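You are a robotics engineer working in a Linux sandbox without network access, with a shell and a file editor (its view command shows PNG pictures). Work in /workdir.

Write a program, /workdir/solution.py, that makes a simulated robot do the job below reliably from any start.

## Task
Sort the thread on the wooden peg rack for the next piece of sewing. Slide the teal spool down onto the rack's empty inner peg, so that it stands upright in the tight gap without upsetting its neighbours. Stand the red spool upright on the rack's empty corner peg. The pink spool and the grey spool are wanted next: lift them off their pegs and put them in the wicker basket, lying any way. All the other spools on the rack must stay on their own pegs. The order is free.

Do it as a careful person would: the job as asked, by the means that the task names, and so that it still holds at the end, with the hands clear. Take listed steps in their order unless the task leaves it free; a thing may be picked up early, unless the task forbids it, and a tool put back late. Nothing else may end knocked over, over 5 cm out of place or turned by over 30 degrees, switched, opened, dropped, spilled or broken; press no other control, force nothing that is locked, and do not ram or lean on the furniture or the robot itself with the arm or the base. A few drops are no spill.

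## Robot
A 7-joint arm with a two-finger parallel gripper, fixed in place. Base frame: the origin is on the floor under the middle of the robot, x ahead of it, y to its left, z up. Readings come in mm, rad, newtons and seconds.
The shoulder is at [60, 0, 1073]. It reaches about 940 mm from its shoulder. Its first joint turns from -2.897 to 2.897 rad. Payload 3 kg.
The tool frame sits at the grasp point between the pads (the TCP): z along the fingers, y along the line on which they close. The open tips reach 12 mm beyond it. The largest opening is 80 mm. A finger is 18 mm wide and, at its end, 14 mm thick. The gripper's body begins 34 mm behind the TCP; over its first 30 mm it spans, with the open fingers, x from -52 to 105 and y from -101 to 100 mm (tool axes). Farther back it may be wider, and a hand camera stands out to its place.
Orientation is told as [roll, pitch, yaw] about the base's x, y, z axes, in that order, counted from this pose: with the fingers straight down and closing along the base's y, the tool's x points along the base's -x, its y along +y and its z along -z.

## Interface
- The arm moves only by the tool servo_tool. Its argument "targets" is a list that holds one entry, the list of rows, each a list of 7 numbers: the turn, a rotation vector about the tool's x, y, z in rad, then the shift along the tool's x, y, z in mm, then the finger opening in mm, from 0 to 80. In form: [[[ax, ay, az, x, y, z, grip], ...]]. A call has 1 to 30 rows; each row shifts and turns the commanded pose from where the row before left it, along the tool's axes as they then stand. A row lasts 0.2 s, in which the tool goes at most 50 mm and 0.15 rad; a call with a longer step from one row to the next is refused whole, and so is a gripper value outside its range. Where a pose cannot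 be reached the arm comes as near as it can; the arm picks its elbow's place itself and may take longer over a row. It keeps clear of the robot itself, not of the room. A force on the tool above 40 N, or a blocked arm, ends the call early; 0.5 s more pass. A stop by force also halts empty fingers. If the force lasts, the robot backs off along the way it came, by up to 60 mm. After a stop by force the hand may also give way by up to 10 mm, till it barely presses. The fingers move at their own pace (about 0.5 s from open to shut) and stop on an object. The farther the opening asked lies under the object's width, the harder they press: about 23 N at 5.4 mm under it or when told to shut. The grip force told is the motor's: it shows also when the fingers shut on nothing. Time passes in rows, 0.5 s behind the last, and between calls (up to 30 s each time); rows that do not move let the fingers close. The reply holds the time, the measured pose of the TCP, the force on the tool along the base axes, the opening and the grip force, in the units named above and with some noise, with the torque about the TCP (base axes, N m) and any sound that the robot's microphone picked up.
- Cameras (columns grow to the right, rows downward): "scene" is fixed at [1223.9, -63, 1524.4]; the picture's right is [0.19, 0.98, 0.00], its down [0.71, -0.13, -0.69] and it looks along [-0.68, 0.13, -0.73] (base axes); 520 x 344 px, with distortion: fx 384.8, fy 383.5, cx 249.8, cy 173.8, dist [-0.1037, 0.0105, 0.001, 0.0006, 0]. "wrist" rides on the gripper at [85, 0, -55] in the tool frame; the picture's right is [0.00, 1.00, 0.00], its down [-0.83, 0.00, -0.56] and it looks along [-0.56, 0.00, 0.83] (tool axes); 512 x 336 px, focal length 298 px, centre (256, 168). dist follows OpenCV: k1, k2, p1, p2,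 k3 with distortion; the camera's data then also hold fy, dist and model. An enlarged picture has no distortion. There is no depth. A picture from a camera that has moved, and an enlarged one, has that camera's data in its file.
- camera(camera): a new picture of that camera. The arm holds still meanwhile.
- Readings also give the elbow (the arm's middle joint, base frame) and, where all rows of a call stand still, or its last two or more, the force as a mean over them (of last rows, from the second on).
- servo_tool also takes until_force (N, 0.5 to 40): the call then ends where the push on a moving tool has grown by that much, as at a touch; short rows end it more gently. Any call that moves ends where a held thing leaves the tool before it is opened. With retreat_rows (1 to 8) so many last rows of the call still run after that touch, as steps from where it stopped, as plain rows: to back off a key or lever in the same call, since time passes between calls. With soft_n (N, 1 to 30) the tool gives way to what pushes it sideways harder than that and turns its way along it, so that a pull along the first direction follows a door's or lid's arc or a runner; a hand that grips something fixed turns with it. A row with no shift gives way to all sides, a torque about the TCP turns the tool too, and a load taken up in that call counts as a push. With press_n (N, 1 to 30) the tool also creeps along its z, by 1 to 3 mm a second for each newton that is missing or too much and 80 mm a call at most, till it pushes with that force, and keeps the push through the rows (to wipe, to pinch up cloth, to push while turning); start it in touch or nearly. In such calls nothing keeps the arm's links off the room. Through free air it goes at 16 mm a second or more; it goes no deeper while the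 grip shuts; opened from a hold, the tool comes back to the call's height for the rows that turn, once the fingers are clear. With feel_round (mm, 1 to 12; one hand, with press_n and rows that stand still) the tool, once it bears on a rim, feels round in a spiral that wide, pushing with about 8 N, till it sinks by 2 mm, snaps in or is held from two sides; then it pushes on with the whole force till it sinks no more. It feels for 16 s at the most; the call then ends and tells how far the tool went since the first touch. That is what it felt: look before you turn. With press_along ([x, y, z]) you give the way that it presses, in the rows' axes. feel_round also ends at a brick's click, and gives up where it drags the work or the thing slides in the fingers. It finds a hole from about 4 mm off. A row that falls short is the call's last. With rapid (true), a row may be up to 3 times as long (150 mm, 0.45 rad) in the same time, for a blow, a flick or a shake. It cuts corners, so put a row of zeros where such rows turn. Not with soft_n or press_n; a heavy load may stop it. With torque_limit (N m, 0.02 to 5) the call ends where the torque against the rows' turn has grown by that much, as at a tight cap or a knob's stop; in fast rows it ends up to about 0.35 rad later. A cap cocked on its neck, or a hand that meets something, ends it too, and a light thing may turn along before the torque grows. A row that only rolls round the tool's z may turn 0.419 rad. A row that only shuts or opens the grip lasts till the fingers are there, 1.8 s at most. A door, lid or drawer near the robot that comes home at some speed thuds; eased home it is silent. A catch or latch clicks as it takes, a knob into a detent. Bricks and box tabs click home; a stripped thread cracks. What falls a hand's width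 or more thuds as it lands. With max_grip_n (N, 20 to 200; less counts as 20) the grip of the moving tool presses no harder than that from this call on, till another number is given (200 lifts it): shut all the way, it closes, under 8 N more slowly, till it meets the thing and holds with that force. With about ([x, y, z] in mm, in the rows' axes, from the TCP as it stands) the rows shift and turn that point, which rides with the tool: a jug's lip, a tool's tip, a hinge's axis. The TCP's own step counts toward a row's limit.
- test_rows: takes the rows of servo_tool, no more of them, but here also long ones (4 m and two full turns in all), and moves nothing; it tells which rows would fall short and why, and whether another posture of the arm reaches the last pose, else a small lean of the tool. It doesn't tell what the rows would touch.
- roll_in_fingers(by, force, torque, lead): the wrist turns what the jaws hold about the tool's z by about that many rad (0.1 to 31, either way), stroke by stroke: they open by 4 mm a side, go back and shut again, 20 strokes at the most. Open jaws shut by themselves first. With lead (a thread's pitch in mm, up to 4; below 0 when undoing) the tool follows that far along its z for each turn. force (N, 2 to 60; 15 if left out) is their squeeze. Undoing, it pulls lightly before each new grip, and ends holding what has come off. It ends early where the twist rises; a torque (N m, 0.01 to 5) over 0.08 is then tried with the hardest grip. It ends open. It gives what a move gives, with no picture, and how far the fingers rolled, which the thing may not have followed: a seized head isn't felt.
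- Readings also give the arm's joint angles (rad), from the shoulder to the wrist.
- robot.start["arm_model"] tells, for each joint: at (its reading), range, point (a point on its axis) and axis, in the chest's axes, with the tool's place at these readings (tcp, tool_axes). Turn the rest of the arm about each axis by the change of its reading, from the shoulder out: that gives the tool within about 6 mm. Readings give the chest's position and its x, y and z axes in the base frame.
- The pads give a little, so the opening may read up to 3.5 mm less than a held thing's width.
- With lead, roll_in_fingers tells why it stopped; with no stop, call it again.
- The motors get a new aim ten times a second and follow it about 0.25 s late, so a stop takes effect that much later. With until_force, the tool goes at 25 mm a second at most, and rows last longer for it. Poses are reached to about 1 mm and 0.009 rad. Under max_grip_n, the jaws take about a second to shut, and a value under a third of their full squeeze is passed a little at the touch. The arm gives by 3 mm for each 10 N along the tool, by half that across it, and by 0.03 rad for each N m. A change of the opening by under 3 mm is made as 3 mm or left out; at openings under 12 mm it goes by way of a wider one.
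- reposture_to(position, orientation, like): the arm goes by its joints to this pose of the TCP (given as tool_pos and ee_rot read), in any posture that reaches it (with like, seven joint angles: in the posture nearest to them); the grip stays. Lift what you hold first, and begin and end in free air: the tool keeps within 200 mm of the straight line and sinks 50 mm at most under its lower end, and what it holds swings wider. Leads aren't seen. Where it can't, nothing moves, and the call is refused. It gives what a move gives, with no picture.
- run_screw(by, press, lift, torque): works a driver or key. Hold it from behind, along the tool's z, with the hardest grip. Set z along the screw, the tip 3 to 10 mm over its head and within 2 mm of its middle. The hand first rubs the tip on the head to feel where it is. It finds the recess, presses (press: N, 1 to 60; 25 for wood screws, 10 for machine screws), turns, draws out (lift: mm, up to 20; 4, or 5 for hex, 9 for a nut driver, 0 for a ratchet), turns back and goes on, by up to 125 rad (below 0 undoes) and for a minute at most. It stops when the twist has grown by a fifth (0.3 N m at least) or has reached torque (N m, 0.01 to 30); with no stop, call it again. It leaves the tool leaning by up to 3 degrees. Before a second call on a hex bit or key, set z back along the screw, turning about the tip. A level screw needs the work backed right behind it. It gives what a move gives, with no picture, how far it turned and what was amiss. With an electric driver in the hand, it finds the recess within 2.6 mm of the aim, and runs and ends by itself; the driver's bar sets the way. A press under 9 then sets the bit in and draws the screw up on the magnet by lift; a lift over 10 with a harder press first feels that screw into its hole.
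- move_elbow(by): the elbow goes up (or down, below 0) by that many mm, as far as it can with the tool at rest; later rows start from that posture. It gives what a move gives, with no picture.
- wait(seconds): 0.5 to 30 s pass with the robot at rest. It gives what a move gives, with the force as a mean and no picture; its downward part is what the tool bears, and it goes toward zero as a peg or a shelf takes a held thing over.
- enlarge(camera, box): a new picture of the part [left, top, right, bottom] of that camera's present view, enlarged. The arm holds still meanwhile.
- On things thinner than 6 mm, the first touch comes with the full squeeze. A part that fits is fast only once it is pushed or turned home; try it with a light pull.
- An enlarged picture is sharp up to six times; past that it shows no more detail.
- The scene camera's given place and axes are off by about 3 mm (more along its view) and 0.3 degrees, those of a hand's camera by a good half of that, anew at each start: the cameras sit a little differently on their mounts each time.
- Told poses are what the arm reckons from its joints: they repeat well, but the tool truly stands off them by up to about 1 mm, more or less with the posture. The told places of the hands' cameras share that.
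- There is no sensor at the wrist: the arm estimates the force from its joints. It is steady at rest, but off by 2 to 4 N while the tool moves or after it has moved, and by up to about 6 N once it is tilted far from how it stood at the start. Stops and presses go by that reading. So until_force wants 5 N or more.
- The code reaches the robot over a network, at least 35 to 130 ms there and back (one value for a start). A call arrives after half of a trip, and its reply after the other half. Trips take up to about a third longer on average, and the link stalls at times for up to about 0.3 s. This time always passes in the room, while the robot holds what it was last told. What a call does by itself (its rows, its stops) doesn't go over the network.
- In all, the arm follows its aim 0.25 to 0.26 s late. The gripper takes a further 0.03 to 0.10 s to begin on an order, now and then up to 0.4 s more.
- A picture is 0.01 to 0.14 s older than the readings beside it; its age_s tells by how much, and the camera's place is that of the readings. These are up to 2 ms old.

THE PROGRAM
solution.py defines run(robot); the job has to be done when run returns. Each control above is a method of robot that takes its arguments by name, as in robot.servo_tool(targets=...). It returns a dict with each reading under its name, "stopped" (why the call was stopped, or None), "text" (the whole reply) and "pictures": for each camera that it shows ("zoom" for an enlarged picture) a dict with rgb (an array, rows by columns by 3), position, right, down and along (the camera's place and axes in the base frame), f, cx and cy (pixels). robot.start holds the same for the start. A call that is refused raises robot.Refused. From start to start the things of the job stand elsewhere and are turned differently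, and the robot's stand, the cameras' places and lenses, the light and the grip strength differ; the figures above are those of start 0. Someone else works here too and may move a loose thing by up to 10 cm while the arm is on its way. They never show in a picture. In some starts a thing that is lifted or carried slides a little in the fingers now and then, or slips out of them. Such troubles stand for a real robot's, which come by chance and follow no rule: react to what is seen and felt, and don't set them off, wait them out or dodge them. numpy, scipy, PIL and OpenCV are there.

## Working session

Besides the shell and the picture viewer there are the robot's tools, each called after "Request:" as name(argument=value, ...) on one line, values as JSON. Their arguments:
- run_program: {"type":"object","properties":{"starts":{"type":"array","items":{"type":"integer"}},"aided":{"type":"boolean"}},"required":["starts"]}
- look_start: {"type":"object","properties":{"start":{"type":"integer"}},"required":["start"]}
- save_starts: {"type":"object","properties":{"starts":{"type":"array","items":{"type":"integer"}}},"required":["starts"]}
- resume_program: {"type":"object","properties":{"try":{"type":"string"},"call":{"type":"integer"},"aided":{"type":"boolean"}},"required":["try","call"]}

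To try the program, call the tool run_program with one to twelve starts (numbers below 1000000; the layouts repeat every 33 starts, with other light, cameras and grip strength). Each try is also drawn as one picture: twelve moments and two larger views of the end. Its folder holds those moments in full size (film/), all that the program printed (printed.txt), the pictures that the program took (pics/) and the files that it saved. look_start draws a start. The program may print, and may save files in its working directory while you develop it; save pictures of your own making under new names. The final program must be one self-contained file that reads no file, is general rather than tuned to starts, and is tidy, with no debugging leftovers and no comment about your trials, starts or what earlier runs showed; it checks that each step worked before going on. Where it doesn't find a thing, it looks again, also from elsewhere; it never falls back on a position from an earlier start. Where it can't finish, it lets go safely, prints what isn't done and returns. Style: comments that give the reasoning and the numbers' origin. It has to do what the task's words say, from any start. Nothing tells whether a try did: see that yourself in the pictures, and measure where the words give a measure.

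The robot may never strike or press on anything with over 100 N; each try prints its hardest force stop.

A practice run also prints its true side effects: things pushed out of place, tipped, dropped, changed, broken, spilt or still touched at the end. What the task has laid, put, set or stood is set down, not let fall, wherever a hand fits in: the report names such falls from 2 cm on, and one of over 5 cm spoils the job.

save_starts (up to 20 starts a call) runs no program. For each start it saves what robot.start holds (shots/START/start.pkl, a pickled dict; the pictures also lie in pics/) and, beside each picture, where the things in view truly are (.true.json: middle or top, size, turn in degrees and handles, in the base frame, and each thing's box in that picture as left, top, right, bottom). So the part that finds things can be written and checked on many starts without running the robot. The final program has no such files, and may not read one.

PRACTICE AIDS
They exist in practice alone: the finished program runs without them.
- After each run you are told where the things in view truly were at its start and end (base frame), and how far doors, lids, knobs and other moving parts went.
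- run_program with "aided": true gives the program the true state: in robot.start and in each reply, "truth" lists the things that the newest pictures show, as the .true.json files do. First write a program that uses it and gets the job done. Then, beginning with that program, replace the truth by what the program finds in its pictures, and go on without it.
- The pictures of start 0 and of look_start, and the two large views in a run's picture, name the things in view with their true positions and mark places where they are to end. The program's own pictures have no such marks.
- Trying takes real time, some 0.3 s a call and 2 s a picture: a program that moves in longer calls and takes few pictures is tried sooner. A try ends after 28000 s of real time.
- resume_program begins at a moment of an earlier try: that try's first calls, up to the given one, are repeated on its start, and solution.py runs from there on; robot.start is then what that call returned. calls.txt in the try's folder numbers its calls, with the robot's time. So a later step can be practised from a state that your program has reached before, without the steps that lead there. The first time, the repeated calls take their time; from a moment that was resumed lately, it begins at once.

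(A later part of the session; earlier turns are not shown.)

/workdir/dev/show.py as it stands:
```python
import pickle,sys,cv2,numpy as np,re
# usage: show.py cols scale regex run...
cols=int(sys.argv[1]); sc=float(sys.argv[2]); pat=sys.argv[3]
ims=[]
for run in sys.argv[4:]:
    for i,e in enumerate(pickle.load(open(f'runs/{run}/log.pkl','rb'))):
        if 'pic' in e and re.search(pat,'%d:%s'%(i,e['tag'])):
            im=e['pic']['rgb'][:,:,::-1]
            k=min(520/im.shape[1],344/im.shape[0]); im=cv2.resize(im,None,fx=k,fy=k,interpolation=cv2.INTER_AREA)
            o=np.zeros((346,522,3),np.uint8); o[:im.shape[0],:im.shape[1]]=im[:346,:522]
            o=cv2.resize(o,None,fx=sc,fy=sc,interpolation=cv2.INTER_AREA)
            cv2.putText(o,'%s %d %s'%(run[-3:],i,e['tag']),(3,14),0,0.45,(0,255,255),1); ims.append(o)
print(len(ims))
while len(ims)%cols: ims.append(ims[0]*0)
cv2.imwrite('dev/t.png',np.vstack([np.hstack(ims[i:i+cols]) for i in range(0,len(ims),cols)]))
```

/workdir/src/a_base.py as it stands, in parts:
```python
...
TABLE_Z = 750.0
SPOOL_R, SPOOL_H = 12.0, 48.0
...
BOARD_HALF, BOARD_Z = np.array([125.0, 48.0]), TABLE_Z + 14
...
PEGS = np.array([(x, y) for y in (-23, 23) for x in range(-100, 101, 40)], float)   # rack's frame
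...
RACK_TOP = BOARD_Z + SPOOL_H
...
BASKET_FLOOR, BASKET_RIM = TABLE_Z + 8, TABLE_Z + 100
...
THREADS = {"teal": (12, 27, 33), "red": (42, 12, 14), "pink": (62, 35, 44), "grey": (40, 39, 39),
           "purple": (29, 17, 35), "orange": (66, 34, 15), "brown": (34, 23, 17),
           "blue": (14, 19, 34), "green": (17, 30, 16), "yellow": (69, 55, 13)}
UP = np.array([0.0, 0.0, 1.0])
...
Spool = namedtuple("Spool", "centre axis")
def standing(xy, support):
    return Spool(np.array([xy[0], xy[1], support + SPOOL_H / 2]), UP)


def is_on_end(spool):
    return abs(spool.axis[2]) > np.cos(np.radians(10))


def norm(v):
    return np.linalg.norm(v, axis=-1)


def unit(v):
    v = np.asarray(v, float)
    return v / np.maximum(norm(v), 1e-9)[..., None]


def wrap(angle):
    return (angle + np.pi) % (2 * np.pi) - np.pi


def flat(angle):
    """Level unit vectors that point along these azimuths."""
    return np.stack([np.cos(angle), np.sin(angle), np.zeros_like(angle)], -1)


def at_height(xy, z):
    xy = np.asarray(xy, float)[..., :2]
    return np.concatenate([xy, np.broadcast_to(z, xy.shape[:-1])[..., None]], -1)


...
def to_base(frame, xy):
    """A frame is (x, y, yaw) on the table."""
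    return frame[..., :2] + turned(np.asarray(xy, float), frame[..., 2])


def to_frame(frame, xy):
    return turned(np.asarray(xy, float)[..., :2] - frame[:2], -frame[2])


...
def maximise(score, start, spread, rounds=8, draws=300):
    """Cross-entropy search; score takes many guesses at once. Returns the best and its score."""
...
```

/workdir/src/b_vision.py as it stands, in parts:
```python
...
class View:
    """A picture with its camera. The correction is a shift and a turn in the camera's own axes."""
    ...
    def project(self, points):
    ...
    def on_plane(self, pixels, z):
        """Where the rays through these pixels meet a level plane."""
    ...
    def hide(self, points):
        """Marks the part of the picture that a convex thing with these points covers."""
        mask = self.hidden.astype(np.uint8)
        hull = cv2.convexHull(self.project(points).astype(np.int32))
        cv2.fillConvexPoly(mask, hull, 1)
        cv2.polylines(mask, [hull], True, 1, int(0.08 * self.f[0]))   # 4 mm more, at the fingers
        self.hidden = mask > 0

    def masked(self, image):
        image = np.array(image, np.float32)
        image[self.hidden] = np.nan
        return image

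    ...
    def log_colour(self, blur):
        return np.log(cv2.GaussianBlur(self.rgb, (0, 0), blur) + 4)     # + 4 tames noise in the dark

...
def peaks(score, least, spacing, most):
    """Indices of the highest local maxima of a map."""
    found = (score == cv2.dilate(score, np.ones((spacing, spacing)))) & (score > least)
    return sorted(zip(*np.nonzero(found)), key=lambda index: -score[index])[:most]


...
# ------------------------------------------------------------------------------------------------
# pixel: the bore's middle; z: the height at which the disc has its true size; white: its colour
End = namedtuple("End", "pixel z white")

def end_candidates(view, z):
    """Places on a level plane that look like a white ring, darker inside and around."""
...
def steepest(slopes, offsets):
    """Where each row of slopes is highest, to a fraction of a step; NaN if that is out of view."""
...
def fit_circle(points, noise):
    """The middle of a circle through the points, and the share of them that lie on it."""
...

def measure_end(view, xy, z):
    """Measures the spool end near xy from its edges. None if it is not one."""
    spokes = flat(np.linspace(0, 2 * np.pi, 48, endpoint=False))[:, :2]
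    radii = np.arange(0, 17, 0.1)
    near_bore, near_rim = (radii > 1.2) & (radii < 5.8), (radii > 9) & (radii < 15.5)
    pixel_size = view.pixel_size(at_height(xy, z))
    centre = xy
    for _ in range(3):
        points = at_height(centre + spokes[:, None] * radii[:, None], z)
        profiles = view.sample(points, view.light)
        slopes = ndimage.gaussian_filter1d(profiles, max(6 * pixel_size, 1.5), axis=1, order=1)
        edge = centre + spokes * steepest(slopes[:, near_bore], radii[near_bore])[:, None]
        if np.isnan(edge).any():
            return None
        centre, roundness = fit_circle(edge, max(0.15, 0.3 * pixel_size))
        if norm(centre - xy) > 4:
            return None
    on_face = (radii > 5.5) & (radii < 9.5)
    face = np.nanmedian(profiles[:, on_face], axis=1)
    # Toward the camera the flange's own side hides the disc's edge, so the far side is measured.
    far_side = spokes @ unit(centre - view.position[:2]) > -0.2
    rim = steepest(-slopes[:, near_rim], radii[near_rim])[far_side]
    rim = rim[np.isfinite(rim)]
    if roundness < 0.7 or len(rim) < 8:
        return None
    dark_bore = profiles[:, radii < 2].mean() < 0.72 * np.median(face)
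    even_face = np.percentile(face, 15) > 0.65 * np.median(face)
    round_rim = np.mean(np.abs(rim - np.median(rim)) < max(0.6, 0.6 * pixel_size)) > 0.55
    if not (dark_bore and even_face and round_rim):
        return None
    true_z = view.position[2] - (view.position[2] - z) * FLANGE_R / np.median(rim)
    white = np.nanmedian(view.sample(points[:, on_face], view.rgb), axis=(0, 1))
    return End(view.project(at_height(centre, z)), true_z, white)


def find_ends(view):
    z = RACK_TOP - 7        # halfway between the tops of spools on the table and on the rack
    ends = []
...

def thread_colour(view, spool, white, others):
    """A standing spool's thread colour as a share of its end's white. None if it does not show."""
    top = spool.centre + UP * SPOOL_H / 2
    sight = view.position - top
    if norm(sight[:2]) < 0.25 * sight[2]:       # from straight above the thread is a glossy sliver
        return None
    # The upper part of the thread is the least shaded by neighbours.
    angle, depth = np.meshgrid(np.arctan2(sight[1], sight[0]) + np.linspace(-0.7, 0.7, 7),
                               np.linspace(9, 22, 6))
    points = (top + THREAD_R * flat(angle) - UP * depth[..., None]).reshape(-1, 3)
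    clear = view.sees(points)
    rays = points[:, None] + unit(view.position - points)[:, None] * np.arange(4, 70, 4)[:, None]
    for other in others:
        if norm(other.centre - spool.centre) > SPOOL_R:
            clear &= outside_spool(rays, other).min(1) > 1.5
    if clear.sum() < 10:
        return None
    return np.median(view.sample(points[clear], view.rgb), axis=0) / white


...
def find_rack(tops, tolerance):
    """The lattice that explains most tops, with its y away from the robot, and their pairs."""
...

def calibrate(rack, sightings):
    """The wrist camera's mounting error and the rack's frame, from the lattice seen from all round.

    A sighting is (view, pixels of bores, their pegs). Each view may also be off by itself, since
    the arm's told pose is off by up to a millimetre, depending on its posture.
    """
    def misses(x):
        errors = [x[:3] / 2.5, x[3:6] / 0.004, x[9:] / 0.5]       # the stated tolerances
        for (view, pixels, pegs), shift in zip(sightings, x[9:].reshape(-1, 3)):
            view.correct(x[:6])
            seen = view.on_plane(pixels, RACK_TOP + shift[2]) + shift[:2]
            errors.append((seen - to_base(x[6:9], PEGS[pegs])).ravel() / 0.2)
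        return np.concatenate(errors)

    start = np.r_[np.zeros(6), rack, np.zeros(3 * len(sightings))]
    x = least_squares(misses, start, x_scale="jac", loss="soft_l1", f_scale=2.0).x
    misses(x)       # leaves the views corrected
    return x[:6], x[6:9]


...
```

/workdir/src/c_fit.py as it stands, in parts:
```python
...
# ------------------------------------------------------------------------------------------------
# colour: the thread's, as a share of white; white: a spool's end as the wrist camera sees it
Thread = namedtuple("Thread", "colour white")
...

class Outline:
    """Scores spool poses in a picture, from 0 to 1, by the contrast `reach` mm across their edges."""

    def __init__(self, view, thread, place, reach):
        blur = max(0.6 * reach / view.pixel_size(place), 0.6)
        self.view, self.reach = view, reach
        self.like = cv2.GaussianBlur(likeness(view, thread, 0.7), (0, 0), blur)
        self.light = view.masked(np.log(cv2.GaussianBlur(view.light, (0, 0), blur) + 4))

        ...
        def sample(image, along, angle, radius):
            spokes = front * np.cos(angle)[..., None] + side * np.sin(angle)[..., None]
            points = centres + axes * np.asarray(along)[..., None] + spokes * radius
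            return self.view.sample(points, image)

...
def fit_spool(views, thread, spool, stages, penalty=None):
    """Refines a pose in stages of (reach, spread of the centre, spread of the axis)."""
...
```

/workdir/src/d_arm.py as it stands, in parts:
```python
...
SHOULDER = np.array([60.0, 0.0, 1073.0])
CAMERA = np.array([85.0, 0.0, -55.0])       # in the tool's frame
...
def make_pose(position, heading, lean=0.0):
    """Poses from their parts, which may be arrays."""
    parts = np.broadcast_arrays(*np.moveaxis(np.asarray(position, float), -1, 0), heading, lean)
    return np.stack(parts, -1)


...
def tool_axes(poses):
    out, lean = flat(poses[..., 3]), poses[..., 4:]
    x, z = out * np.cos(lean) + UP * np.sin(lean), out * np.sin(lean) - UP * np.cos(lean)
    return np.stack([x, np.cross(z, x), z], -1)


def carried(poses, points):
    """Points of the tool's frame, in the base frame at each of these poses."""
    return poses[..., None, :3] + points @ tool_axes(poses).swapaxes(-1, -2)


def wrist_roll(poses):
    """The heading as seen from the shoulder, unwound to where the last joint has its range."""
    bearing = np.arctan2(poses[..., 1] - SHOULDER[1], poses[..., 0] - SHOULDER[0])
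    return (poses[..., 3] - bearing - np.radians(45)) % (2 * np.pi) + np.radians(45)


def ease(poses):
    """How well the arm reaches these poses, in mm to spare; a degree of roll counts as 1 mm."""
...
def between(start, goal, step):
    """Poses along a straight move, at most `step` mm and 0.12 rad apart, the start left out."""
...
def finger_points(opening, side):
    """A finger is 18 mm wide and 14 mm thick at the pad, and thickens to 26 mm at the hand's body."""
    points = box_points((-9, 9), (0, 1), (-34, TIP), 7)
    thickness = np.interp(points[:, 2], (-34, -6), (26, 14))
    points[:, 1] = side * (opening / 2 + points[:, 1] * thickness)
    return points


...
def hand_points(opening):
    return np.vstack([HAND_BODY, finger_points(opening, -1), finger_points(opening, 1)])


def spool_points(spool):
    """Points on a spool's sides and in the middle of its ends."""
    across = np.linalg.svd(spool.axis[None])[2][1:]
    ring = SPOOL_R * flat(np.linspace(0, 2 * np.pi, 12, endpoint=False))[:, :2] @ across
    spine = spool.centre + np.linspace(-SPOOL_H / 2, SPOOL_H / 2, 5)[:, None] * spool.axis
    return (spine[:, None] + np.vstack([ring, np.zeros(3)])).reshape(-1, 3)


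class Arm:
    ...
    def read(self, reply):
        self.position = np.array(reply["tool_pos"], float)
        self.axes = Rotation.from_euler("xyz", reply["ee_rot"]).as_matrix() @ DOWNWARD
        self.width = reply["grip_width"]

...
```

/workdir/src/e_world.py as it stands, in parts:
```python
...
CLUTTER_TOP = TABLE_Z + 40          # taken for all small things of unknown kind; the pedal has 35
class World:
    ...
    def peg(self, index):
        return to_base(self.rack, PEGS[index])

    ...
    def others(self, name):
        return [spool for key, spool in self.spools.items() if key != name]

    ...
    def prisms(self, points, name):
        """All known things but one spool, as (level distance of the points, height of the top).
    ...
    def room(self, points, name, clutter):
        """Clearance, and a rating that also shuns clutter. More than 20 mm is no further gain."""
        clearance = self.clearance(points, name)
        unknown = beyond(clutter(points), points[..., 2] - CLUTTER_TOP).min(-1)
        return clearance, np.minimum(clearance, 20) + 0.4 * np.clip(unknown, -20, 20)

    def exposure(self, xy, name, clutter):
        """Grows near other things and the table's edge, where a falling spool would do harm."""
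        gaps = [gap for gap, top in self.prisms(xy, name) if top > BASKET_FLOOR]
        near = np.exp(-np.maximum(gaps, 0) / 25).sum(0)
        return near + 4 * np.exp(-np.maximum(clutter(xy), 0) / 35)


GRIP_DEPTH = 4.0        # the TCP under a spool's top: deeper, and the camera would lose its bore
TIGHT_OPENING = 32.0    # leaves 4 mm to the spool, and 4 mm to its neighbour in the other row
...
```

```bash
cd /workdir && python3 - <<'E'
s=open('src/e_world.py').read()
s=s[:s.index('GRIP_DEPTH = 4.0')].rstrip()+'\n'
open('src/e_world.py','w').write(s)
E
cat > src/f_plan.py <<'E'
# ------------------------------------------------------------------------------------------------
# Planning. A held spool is told in the tool's frame.
# ------------------------------------------------------------------------------------------------
GRIP_DEPTH = 4.0        # the TCP under a spool's top: deeper, and the camera would lose its bore
TIGHT_OPENING = 32.0    # leaves 4 mm to the spool, and 4 mm to its neighbour in the other row
WIDE_OPENING = 50.0
LEAST_ROOM = 2.0        # about twice the error in the places of the hand and the things
HEADROOM = 20.0         # under a carried spool: the 16 mm that the pads overlap it, and a margin
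HEADINGS = np.radians(np.arange(0, 360, 10))
# At leans beyond these the camera or the housing meets the table before a spool stands on it.
STANDING_LEANS = np.radians((-46, 60))


def in_hand(spool, position, axes):
    return Spool(np.einsum("...i,...ij", spool.centre - position, axes), spool.axis @ axes)


def upright_lean(held):
    return np.arctan2(held.axis[..., 0], -held.axis[..., 2])


def can_stand(held):
    """Whether a spool is held by its upper part, and so that a lean of the hand sets it upright."""
    lean = upright_lean(held)
    return (lean > STANDING_LEANS[0]) & (lean < STANDING_LEANS[1]) & (
        np.sum(held.centre * held.axis, -1) < -SPOOL_H / 4)


def ranked(options, rating, allowed, most=10):
    order = np.argsort(-rating)
    return options[order[allowed[order]][:most]]


def turning(poses, now):
    return np.abs(wrist_roll(poses) - wrist_roll(now))


def viewpoint(target, height, heading):
    """The pose that has the target in the wrist picture's middle, with the camera so high above it."""
    # The camera looks back under the hand, by 0.56 for each 0.83 down.
    offset = flat(heading) * (height * 0.56 / 0.83 - CAMERA[0]) + UP * (height + CAMERA[2])
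    return make_pose(target + offset, heading)


def plan_views(world, target, height, heading):
    """Viewpoints that are free and in reach, from the wanted heading outward."""
    poses = viewpoint(target, height, heading + HEADINGS)
    clearance = world.clearance(carried(poses, hand_points(80)), None)
    # The sewing machine towers behind the rack, so the hand keeps to the robot's side of it.
    depth = to_frame(world.rack, poses)[:, 1]
    allowed = (clearance > 25) & (ease(poses) > 0) & (depth < 130)
    return ranked(poses, -np.abs(wrap(HEADINGS)), allowed)


def plan_grasps(world, name, now):
    """Rows of a pose and an opening for taking a spool, the best first."""
    spool = world.spools[name]
    if spool.axis[2] > 0 and is_on_end(spool):
        top = spool.centre + spool.axis * (SPOOL_H / 2 - GRIP_DEPTH)
        leans = np.radians([0, -6, 6, -12, 12, -18, 18])
        poses = make_pose(top, world.rack[2] + HEADINGS[:, None], leans).reshape(-1, 5)
        merit = -60 * np.abs(poses[:, 4])
    else:
        # The fingers close across the axis, near either end or in the middle. They may have to
        # stay a little above the axis to keep clear of what the spool lies on.
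        places = (spool.centre + np.c_[[-16, 0, 16]] * spool.axis)[:, None] + np.c_[[0, 3, 6, 8]] * UP
        headings = np.arctan2(spool.axis[1], spool.axis[0]) + np.array([0, np.pi])
        if is_on_end(spool):
            headings = HEADINGS[::3]
        leans = np.radians(np.arange(-30, 61, 5))
        poses = make_pose(places.reshape(-1, 1, 1, 3), headings[:, None], leans).reshape(-1, 5)
        held = in_hand(spool, poses[:, :3], tool_axes(poses))
        off_axis = norm(np.cross(held.centre, held.axis))
        extreme = np.maximum(np.abs(poses[:, 4]), np.abs(resting_lean(held)))
        merit = 30 * can_stand(held) - 10 * extreme - 0.5 * off_axis
    merit = merit + 0.2 * np.minimum(ease(poses), 20) - 0.5 * turning(poses, now)
    clutter = world.clutter(name)
    options, ratings, allowed = [], [], []
    for opening, bonus in ((WIDE_OPENING, 6), (TIGHT_OPENING, 0)):
        clearance, rating = world.room(carried(poses, hand_points(opening)), name, clutter)
        options.append(np.c_[poses, np.full(len(poses), opening)])
        ratings.append(rating + merit + bonus * (clearance > 5))
        allowed.append((clearance > LEAST_ROOM) & (ease(poses) > 0))
    return ranked(*map(np.concatenate, (options, ratings, allowed)))


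def resting_lean(held):
    """The lean for putting a spool down: upright if that can be done, else level."""
    lean = upright_lean(held)
    return np.where(can_stand(held), lean, lean - np.copysign(np.pi / 2, lean))


def setting_poses(held, spots, support, headings):
    """Poses at which a held spool rests on these spots."""
    poses = make_pose(at_height(spots, 0).reshape(-1, 1, 3), headings, resting_lean(held)).reshape(-1, 5)
    poses[:, :2] -= (tool_axes(poses) @ held.centre)[:, :2]
    poses[:, 2] = support - carried(poses[0], spool_points(held))[:, 2].min()
    return poses


def best_settings(world, name, poses, merit, now):
    clearance, rating = world.room(carried(poses, hand_points(TIGHT_OPENING)), name, world.clutter(name))
    rating = rating + merit + 0.2 * np.minimum(ease(poses), 20) - 0.5 * turning(poses, now)
    return ranked(poses, rating, (clearance > LEAST_ROOM) & (ease(poses) > 0))


def plan_on_peg(world, name, held, peg, now):
    poses = setting_poses(held, world.peg(peg), BOARD_Z, world.rack[2] + HEADINGS)
    # With the camera over the rack, the neighbours that show where the peg is are in view.
    camera_off = norm(carried(poses, CAMERA[None])[:, 0, :2] - world.rack[:2])
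    return best_settings(world, name, poses, -0.03 * camera_off, now)


def plan_in_basket(world, name, held, now):
    """Poses for standing a spool in the basket, well away from the spools that are in it."""
    grid = np.stack(np.meshgrid(np.arange(-50, 51, 10), np.arange(-56, 57, 8)), -1).reshape(-1, 2)
    spots = to_base(world.basket, grid)
    space = np.min([norm(spots - other.centre[:2]) for other in world.others(name)], axis=0)
    spots, space = spots[space > 2 * SPOOL_R + 8], space[space > 2 * SPOOL_R + 8]
    headings = world.basket[2] + np.radians([-100, -90, -80, 80, 90, 100])     # it only fits lengthwise
    poses = setting_poses(held, spots, BASKET_FLOOR, headings)
    return best_settings(world, name, poses, 0.6 * np.repeat(np.minimum(space, 90), len(headings)), now)


def plan_on_table(world, name, held, now):
    """Poses for putting a spool down on a bare stretch of table close by."""
    clutter = world.clutter(name)
    spots = world.cells[::3, ::3][world.bare[::3, ::3]]
    spots = spots[np.min([gap for gap, _ in world.prisms(spots, name)], axis=0) > SPOOL_H]
    spots = spots[clutter(spots) > SPOOL_H * 0.75]
    far = np.maximum(norm(spots - SHOULDER[:2]) - 680, 0)      # where the next grasp would be hard
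    merit = -30 * world.exposure(spots, name, clutter) - 0.04 * norm(spots - now[:2]) - 0.2 * far
    best = np.argsort(-merit)[:30]
    poses = setting_poses(held, spots[best], TABLE_Z, HEADINGS[::2])
    # A spool laid down with its top toward the robot is the easiest to stand up afterwards.
    outward = np.sum((tool_axes(poses) @ held.axis)[:, :2] * unit(poses[:, :2] - SHOULDER[:2]), -1)
    return best_settings(world, name, poses, np.repeat(merit[best], len(HEADINGS[::2])) - 15 * outward, now)


def plan_carry(world, name, held, start, goal):
    """Poses that take a held spool round other things where that is short, and else over them."""
    clutter = world.clutter(name)
    straight = np.linspace(start, between(start, goal, 50)[-1], 4)

    def lines(bends, count):
        corners = straight + np.pad(bends.reshape(-1, 2, 2), ((0, 0), (1, 1), (0, 3)))
        legs = np.linspace(corners[:, :-1], corners[:, 1:], count, endpoint=False, axis=2)
        return np.concatenate([legs.reshape(len(corners), -1, 5), corners[:, -1:]], 1)

    def score(bends):
        poses = lines(bends, 10)
        cost = 1 + 6 * world.exposure(poses, name, clutter) + np.maximum(-ease(poses), 0)
        return -np.sum((cost[:, 1:] + cost[:, :-1]) * norm(np.diff(poses[..., :2], axis=1)), 1)

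    bends, _ = maximise(score, np.zeros(4), np.full(4, 60.0), draws=150)
    corners = lines(bends[None], 1)[0]
    poses = np.vstack([start] + [between(a, b, 8) for a, b in zip(corners, corners[1:])])
    poses[:, 2] = 0
    points = carried(poses, np.vstack([hand_points(2 * SPOOL_R), spool_points(held)]))
    below = np.where(clutter(points) < 0, CLUTTER_TOP, TABLE_Z)
    for gap, top in world.prisms(points, name):
        below = np.where(gap < 12, np.maximum(below, top), below)
    needed = (below + HEADROOM - points[..., 2]).max(1)
    # Slopes of 8 mm a step lead up to each height that is needed, and down from it.
    steps = np.arange(len(poses))
    poses[:, 2] = (needed - 8 * np.maximum(np.abs(steps[:, None] - steps) - 1, 0)).max(1)
    poses[-1, 2] = max(poses[-1, 2], goal[2])
    return np.vstack([between(a, b, 15) for a, b in zip([start, *poses], poses)])
E
python3 - <<'E'
s=open('/workdir/src/b_vision.py').read()
a=s.index('def measure_end'); b=s.index('def thread_colour')
s=s[:a]+'''def measure_end(view, xy, z):
    """Measures the spool end near xy by the edge of its bore. None if it is not one."""
    spokes = flat(np.linspace(0, 2 * np.pi, 48, endpoint=False))[:, :2]
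    radii = np.arange(0, 9.5, 0.1)
    near_bore, on_face = (radii > 1.2) & (radii < 5.8), radii > 5.5
    pixel_size = view.pixel_size(at_height(xy, z))
    light, centre = view.masked(view.light), xy
    for _ in range(3):
        points = at_height(centre + spokes[:, None] * radii[:, None], z)
        profiles = view.sample(points, light)
        slopes = ndimage.gaussian_filter1d(profiles, max(6 * pixel_size, 1.5), axis=1, order=1)
        edge = centre + spokes * steepest(slopes[:, near_bore], radii[near_bore])[:, None]
        if np.isnan(edge).any():
            return None
        centre, roundness = fit_circle(edge, max(0.15, 0.3 * pixel_size))
        if norm(centre - xy) > 4:
            return None
    face = np.nanmedian(profiles[:, on_face], axis=1)
    dark_bore = profiles[:, radii < 2].mean() < 0.72 * np.median(face)
    even_face = np.percentile(face, 15) > 0.65 * np.median(face)
    if not (roundness > 0.7 and dark_bore and even_face):
        return None
    white = np.nanmedian(view.sample(points[:, on_face], view.rgb), axis=(0, 1))
    return End(view.project(at_height(centre, z)), white)


def find_ends(view, z):
    """All spool ends that show at about this height."""
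    ends = []
    for xy in end_candidates(view, z):
        end = measure_end(view, xy, z)
        if end and all(norm(end.pixel - other.pixel) > 3 for other in ends):
            ends.append(end)
    return ends


'''+s[b:]
s=s.replace('''# pixel: the bore's middle; z: the height at which the disc has its true size; white: its colour
End = namedtuple("End", "pixel z white")''','''End = namedtuple("End", "pixel white")      # the bore's middle, and the colour of the disc''')
s=s.replace('''def thread_colour(view, spool, white, others):
    """A standing spool's thread colour as a share of its end's white. None if it does not show."""''','''def thread_colour(view, spool, others):
    """A standing spool's thread colour. None if it does not show.""" ''')
s=s.replace('show.""" \n','show."""\n')
s=s.replace("axis=0) / white\n","axis=0)\n")
s=s.replace('''def calibrate(rack''','''def refit_rack(view, rack, pegs):
    """The rack's frame from the bores on these pegs, if it has moved by 3 mm at most. Else None.

    The height of the tops is fitted too, so that an error in the camera's height does no harm.
    """
    ends = {peg: measure_end(view, to_base(rack, PEGS[peg]), RACK_TOP) for peg in pegs}
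    pegs = [peg for peg in pegs if ends[peg]]
    if len(pegs) < 3:
        return None
    pixels = np.array([ends[peg].pixel for peg in pegs])

    def misses(x):
        errors = view.on_plane(pixels, RACK_TOP + x[3]) - to_base(x[:3], PEGS[pegs])
        return np.r_[errors.ravel() / 0.2, wrap(x[2] - rack[2]) / 0.02, x[3] / 1.5]

    return least_squares(misses, np.r_[rack, 0], x_scale="jac", loss="soft_l1").x[:3]


def calibrate(rack''')
open('/workdir/src/b_vision.py','w').write(s)

s=open('/workdir/src/c_fit.py').read()
a=s.index('# colour: the thread'); b=s.index('class Outline')
s=s[:a]+'''Thread = namedtuple("Thread", "name rgb")       # the colour as the wrist camera sees it


def likeness(view, thread, blur):
    """Near 1 where the picture has this thread's colour. Shade and gloss may change it somewhat."""
    gap = view.log_colour(blur) - np.log(thread.rgb + 4)
    brightness = gap.mean(2)
    leeway = 0.06 + 0.5 * np.std(np.log(THREADS[thread.name]))      # gloss pales a strong colour
    hue = norm(gap - brightness[..., None]) / leeway
    return view.masked(np.exp(-0.5 * (hue ** 2 + (brightness / 0.9) ** 2)))


'''+s[b:]+'''

# (reach, spread of the centre, spread of the axis), from a rough guess down to a close picture
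ROUGH, CLOSE, FINE = (2.5, 8.0, 0.25), (1.3, 2.5, 0.07), (0.5, 0.8, 0.02)


def spot_spools(view, thread, others):
    """What may be a spool of this thread in a picture, in any pose: (quality, spool), best first."""
    like = np.nan_to_num(likeness(view, thread, 1.0))
    size = 6 / view.pixel_size(at_height(view.on_plane(view.c, TABLE_Z), TABLE_Z))
    blobs = cv2.GaussianBlur(like, (0, 0), size) - 0.8 * cv2.GaussianBlur(like, (0, 0), 3 * size)
    # Standing, lying and leaning; on the table, on the board and on top of other spools.
    azimuths = np.radians(np.arange(0, 360, 20))
    axes = np.vstack([UP, flat(azimuths[:9]), unit(flat(azimuths[::2]) + UP)])
    heights = TABLE_Z + np.array([12, 24, 38, 70])
    jitter = at_height(np.stack(np.meshgrid(*[np.arange(-8, 9, 4)] * 2), -1).reshape(-1, 2), 0)
    found = []
    for row, column in peaks(blobs, 0.08, int(6 * size) + 1, 10):
        centres = np.vstack([at_height(view.on_plane((column, row), z), z) + jitter for z in heights])
        centres, guesses = np.repeat(centres, len(axes), 0), np.tile(axes, (len(centres), 1))
        scores = Outline(view, thread, centres[0], ROUGH[0])(centres, guesses)
        if scores.max() < 0.18:
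            continue
        guess = Spool(centres[scores.argmax()], guesses[scores.argmax()])
        spool, quality = fit_spool([view], thread, guess, (ROUGH, CLOSE))
        # A spool that is known already lies on the same line of sight, whatever its fitted depth.
        ray = spool.centre + np.c_[np.arange(-25, 26, 5)] * unit(spool.centre - view.position)
        if all(norm(ray - other.centre).min() > SPOOL_R for other in others):
            found.append((quality, spool))
    return sorted(found, key=lambda entry: -entry[0])
'''
open('/workdir/src/c_fit.py','w').write(s)
E
cat > dev/t5.py <<'E'
import sys,pickle,time,json
exec(''.join(open('src/'+f).read() for f in ('a_base.py','b_vision.py','c_fit.py','d_arm.py','e_world.py','f_plan.py')))
np.set_printoptions(precision=1,suppress=True,linewidth=200)
LAY=json.load(open('dev/layouts.json'))
ims=[]
for s in range(4):
    L=pickle.load(open(f'runs/007_start{s}/log.pkl','rb')); lay=LAY[str(s)]
    v=View(L[0]['pic']); E=find_ends(v,RACK_TOP); tops=v.on_plane([x.pixel for x in E],RACK_TOP); r,p=find_rack(tops,3)
    white=np.median([E[i].white for i,_ in p],0); others=[standing(tops[i],BOARD_Z) for i,_ in p]
    print('start',s,len(E),len(p),white)
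    for e in L:
        n,_,k=e['tag'].partition(' ')
        if k in('high','low') and n in('teal','red') or n=='survey':
          for n in ([n] if k else ['teal','red','grey','pink']):
            v=View(e['pic']); t=time.time()
            for sd in(-1,1): v.hide(e['p']+finger_points(e['grip'],sd)@e['R'].T)
            th=Thread(n,white*THREADS[n]/100)
            f=spot_spools(v,th,others if n in('teal','red') else [])
            tr=np.array(lay['loose'][n=='red'])
            print('  ',e['tag'],n,[('%.2f'%q,(sp.centre-tr).round(1).tolist(),round(np.degrees(np.arccos(abs(sp.axis[2]))))) for q,sp in f[:3]],'%.1fs'%(time.time()-t))
            if not k: ims.append(np.nan_to_num(likeness(v,th,1))*255)
        if e['tag'].endswith('basket high'):
            v=View(e['pic']); E=find_ends(v,806); b=np.r_[lay['basket'][:2],np.radians(lay['byaw'])]
            print('   basket ends',[(to_frame(b,v.on_plane(x.pixel,806)).round().tolist(),(x.white/white).round(1).tolist()) for x in E])
cv2.imwrite('dev/t.png',cv2.resize(np.vstack([np.hstack(ims[i:i+4]) for i in range(0,16,4)]),None,fx=.75,fy=.75))
E
python3 dev/t5.py 2>&1 | cut -c1-210
```

```text
[ WARN:0@18.720] global loadsave.cpp:1063 imwrite_ Unsupported depth image for selected encoder is fallbacked to CV_8U.
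start 0 14 10 [224.9 215.1 201.6]
   survey teal [('0.35', [11.9, -5.8, -14.1], 37), ('0.21', [149.6, 241.9, 35.1], 32)] 0.4s
   survey red [('0.43', [-2.7, 12.9, -16.7], 1), ('0.19', [316.7, 55.0, 64.3], 9), ('0.16', [76.7, 448.3, -27.8], 88)] 0.5s
   survey grey [('0.42', [-3.9, 201.4, 10.7], 1), ('0.38', [-92.8, 333.8, 58.0], 34), ('0.35', [-2.4, 259.6, 36.1], 29)] 1.0s
   survey pink [('0.41', [-239.7, 333.4, 19.4], 3), ('0.41', [-239.4, 332.9, 20.4], 3), ('0.37', [-147.4, 338.7, 22.0], 2)] 0.6s
   teal high teal [('0.27', [2.3, 0.0, -3.9], 11)] 0.1s
   teal low teal [('0.41', [-2.3, 2.4, -3.7], 0)] 0.1s
   teal high teal [('0.55', [4.2, 44.3, -13.3], 89)] 0.1s
   teal low teal [] 0.0s
   red high red [('0.26', [100.5, -14.0, 29.7], 37), ('0.25', [-239.6, 121.3, 17.8], 66), ('0.24', [-153.7, 62.0, 31.0], 46)] 0.4s
   red low red [('0.23', [85.6, -10.4, 14.0], 35)] 0.1s
   red high red [('0.25', [96.4, -18.7, 36.9], 37), ('0.25', [-131.9, 213.4, 22.1], 57), ('0.22', [-138.4, 51.0, 52.3], 83)] 0.4s
   red low red [('0.22', [85.5, -10.4, 13.4], 35)] 0.1s
   red high red [('0.26', [96.3, -19.4, 37.6], 37), ('0.24', [-128.1, 223.7, 20.4], 82), ('0.24', [-186.4, 82.9, 13.2], 50)] 0.4s
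   red low red [('0.20', [89.5, -8.8, 0.2], 53)] 0.1s
   red high red [('0.26', [97.0, -18.2, 35.2], 37), ('0.24', [-145.8, 277.9, -14.6], 87), ('0.23', [-129.6, 43.4, 53.1], 76)] 0.4s
   red low red [('0.22', [85.8, -10.7, 13.7], 35)] 0.1s
   basket ends [([23.0, -18.0], [0.800000011920929, 0.699999988079071, 0.699999988079071]), ([-47.0, 9.0], [0.800000011920929, 0.699999988079071, 0.699999988079071]), ([-148.0, 12.0], [0.4000000059604645, 0.300
   basket ends [([-26.0, -38.0], [0.800000011920929, 0.699999988079071, 0.800000011920929]), ([18.0, -15.0], [0.800000011920929, 0.800000011920929, 0.800000011920929]), ([-51.0, 12.0], [0.699999988079071, 0.699
start 1 15 10 [209.3 187.9 165. ]
   survey teal [('0.33', [5.2, -3.3, -6.4], 3), ('0.19', [172.4, 154.4, 34.4], 34)] 0.4s
   survey red [('0.35', [2.3, -6.2, 6.4], 3), ('0.18', [353.3, 66.5, 72.3], 13)] 0.3s
   survey grey [('0.35', [10.8, 111.5, 20.2], 2), ('0.32', [-99.9, 217.4, 48.5], 28), ('0.32', [-165.8, 507.7, 75.4], 60)] 1.0s
   survey pink [('0.35', [-264.2, 229.5, 0.3], 1), ('0.33', [-256.6, 216.0, 14.3], 18), ('0.31', [-246.2, 196.1, 46.9], 30)] 0.5s
   teal high teal [('0.28', [6.2, -2.8, 1.8], 10)] 0.1s
   teal low teal [('0.47', [-0.7, 1.7, -3.6], 2)] 0.1s
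   red high red [('0.34', [-0.7, 2.1, -7.2], 1)] 0.1s
   red low red [('0.51', [-0.9, 1.6, -4.4], 1)] 0.1s
   basket ends [([-48.0, 10.0], [0.8999999761581421, 0.8999999761581421, 0.8999999761581421]), ([8.0, -11.0], [0.4000000059604645, 0.4000000059604645, 0.30000001192092896]), ([-294.0, 198.0], [0.5, 0.5, 0.69999
   basket ends [([19.0, -16.0], [0.8999999761581421, 0.8999999761581421, 0.8999999761581421]), ([-160.0, -91.0], [0.4000000059604645, 0.30000001192092896, 0.30000001192092896]), ([-204.0, -345.0], [0.2000000029
start 2 18 10 [197.6 184.8 164.4]
   survey teal [('0.21', [278.7, 49.2, 48.1], 30)] 0.3s
   survey red [('0.28', [-23.0, 8.5, 62.5], 21), ('0.22', [-41.6, 664.0, -35.3], 85), ('0.19', [168.4, 281.5, 87.3], 55)] 0.6s
   survey grey [('0.43', [133.5, 9.2, 17.5], 1), ('0.38', [-3.2, 394.4, 55.8], 56), ('0.36', [20.7, 116.7, 47.3], 27)] 0.9s
   survey pink [('0.36', [-8.4, 146.8, 23.0], 2), ('0.31', [62.9, -96.1, 4.2], 8), ('0.25', [4.4, 90.5, 59.4], 33)] 0.6s
   teal high teal [('0.36', [1.7, -0.2, -4.1], 1), ('0.24', [74.3, 69.6, 90.7], 68), ('0.22', [-25.2, 292.6, 11.9], 85)] 0.4s
   teal low teal [('0.51', [1.8, -0.1, -1.8], 0)] 0.1s
   red high red [('0.36', [2.2, -0.9, -5.3], 1), ('0.23', [98.8, 72.7, 71.4], 81)] 0.3s
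   red low red [('0.51', [2.3, -0.7, -2.5], 0), ('0.25', [64.3, 11.0, 85.1], 85)] 0.3s
   basket ends [([-47.0, 10.0], [0.800000011920929, 0.800000011920929, 0.800000011920929]), ([-277.0, 531.0], [0.30000001192092896, 0.20000000298023224, 0.30000001192092896]), ([-103.0, 253.0], [0.2000000029802
   basket ends [([20.0, -12.0], [0.8999999761581421, 0.800000011920929, 0.8999999761581421]), ([137.0, 5.0], [0.4000000059604645, 0.4000000059604645, 0.30000001192092896]), ([5.0, -97.0], [0.30000001192092896, 
start 3 18 10 [182.6 169.5 161.1]
   survey teal [('0.20', [164.8, 244.3, 34.2], 35)] 0.3s
   survey red [('0.24', [5.5, -18.5, 24.2], 34), ('0.20', [63.1, 258.5, 84.5], 12), ('0.19', [11.1, 69.3, 55.5], 44)] 0.5s
   survey grey [('0.40', [85.5, 105.2, 9.3], 1), ('0.33', [-288.3, 263.9, 86.5], 64), ('0.33', [-74.0, 107.1, 28.5], 27)] 0.9s
   survey pink [('0.32', [-110.9, 93.7, 23.8], 9), ('0.27', [-51.7, -10.8, 35.7], 40), ('0.23', [-62.8, 64.4, 65.9], 33)] 0.5s
   teal high teal [('0.35', [-1.0, 0.4, -3.4], 1), ('0.22', [-183.0, 164.2, 37.6], 85)] 0.3s
   teal low teal [('0.50', [-1.5, 0.4, -2.6], 1), ('0.28', [-93.1, 168.8, 17.5], 58)] 0.2s
   red high red [('0.36', [-1.8, 0.5, -6.3], 1), ('0.27', [8.3, 121.9, 25.1], 88), ('0.23', [-138.1, 47.9, 70.0], 75)] 0.7s
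   red low red [('0.51', [-2.2, 0.3, -3.6], 0), ('0.27', [-41.6, 69.0, 19.7], 86), ('0.22', [69.6, 67.6, 58.7], 41)] 0.3s
   basket ends [([-49.0, 11.0], [1.0, 0.8999999761581421, 1.0]), ([379.0, 275.0], [0.5, 0.5, 0.699999988079071]), ([-280.0, 527.0], [0.4000000059604645, 0.4000000059604645, 0.4000000059604645]), ([-27.0, 263.0]
   basket ends [([21.0, -15.0], [0.8999999761581421, 0.8999999761581421, 0.8999999761581421]), ([-133.0, -221.0], [0.20000000298023224, 0.20000000298023224, 0.20000000298023224]), ([-134.0, -274.0], [0.20000000
```

View /workdir/dev/t.png

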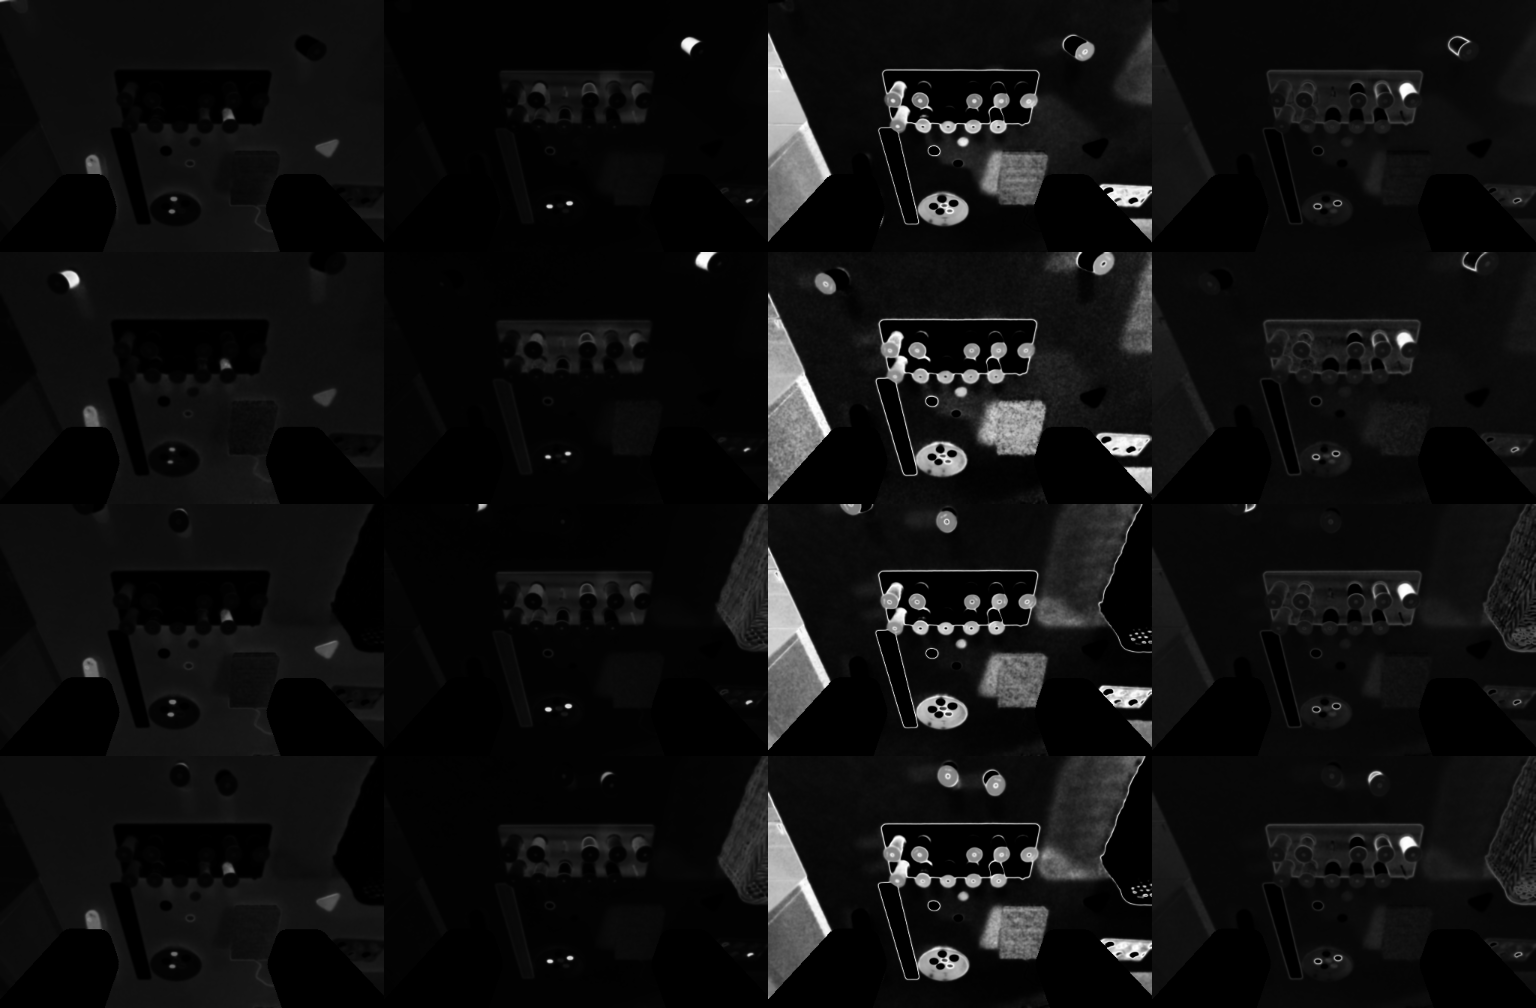

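```bash
cd /workdir && cp dev/t.png dev/t_like.png && python3 dev/show.py 4 0.75 'survey|teal high|red high|basket high' 007_start0 007_start2 && cp dev/t.png dev/t2.png
```

```text
14
```

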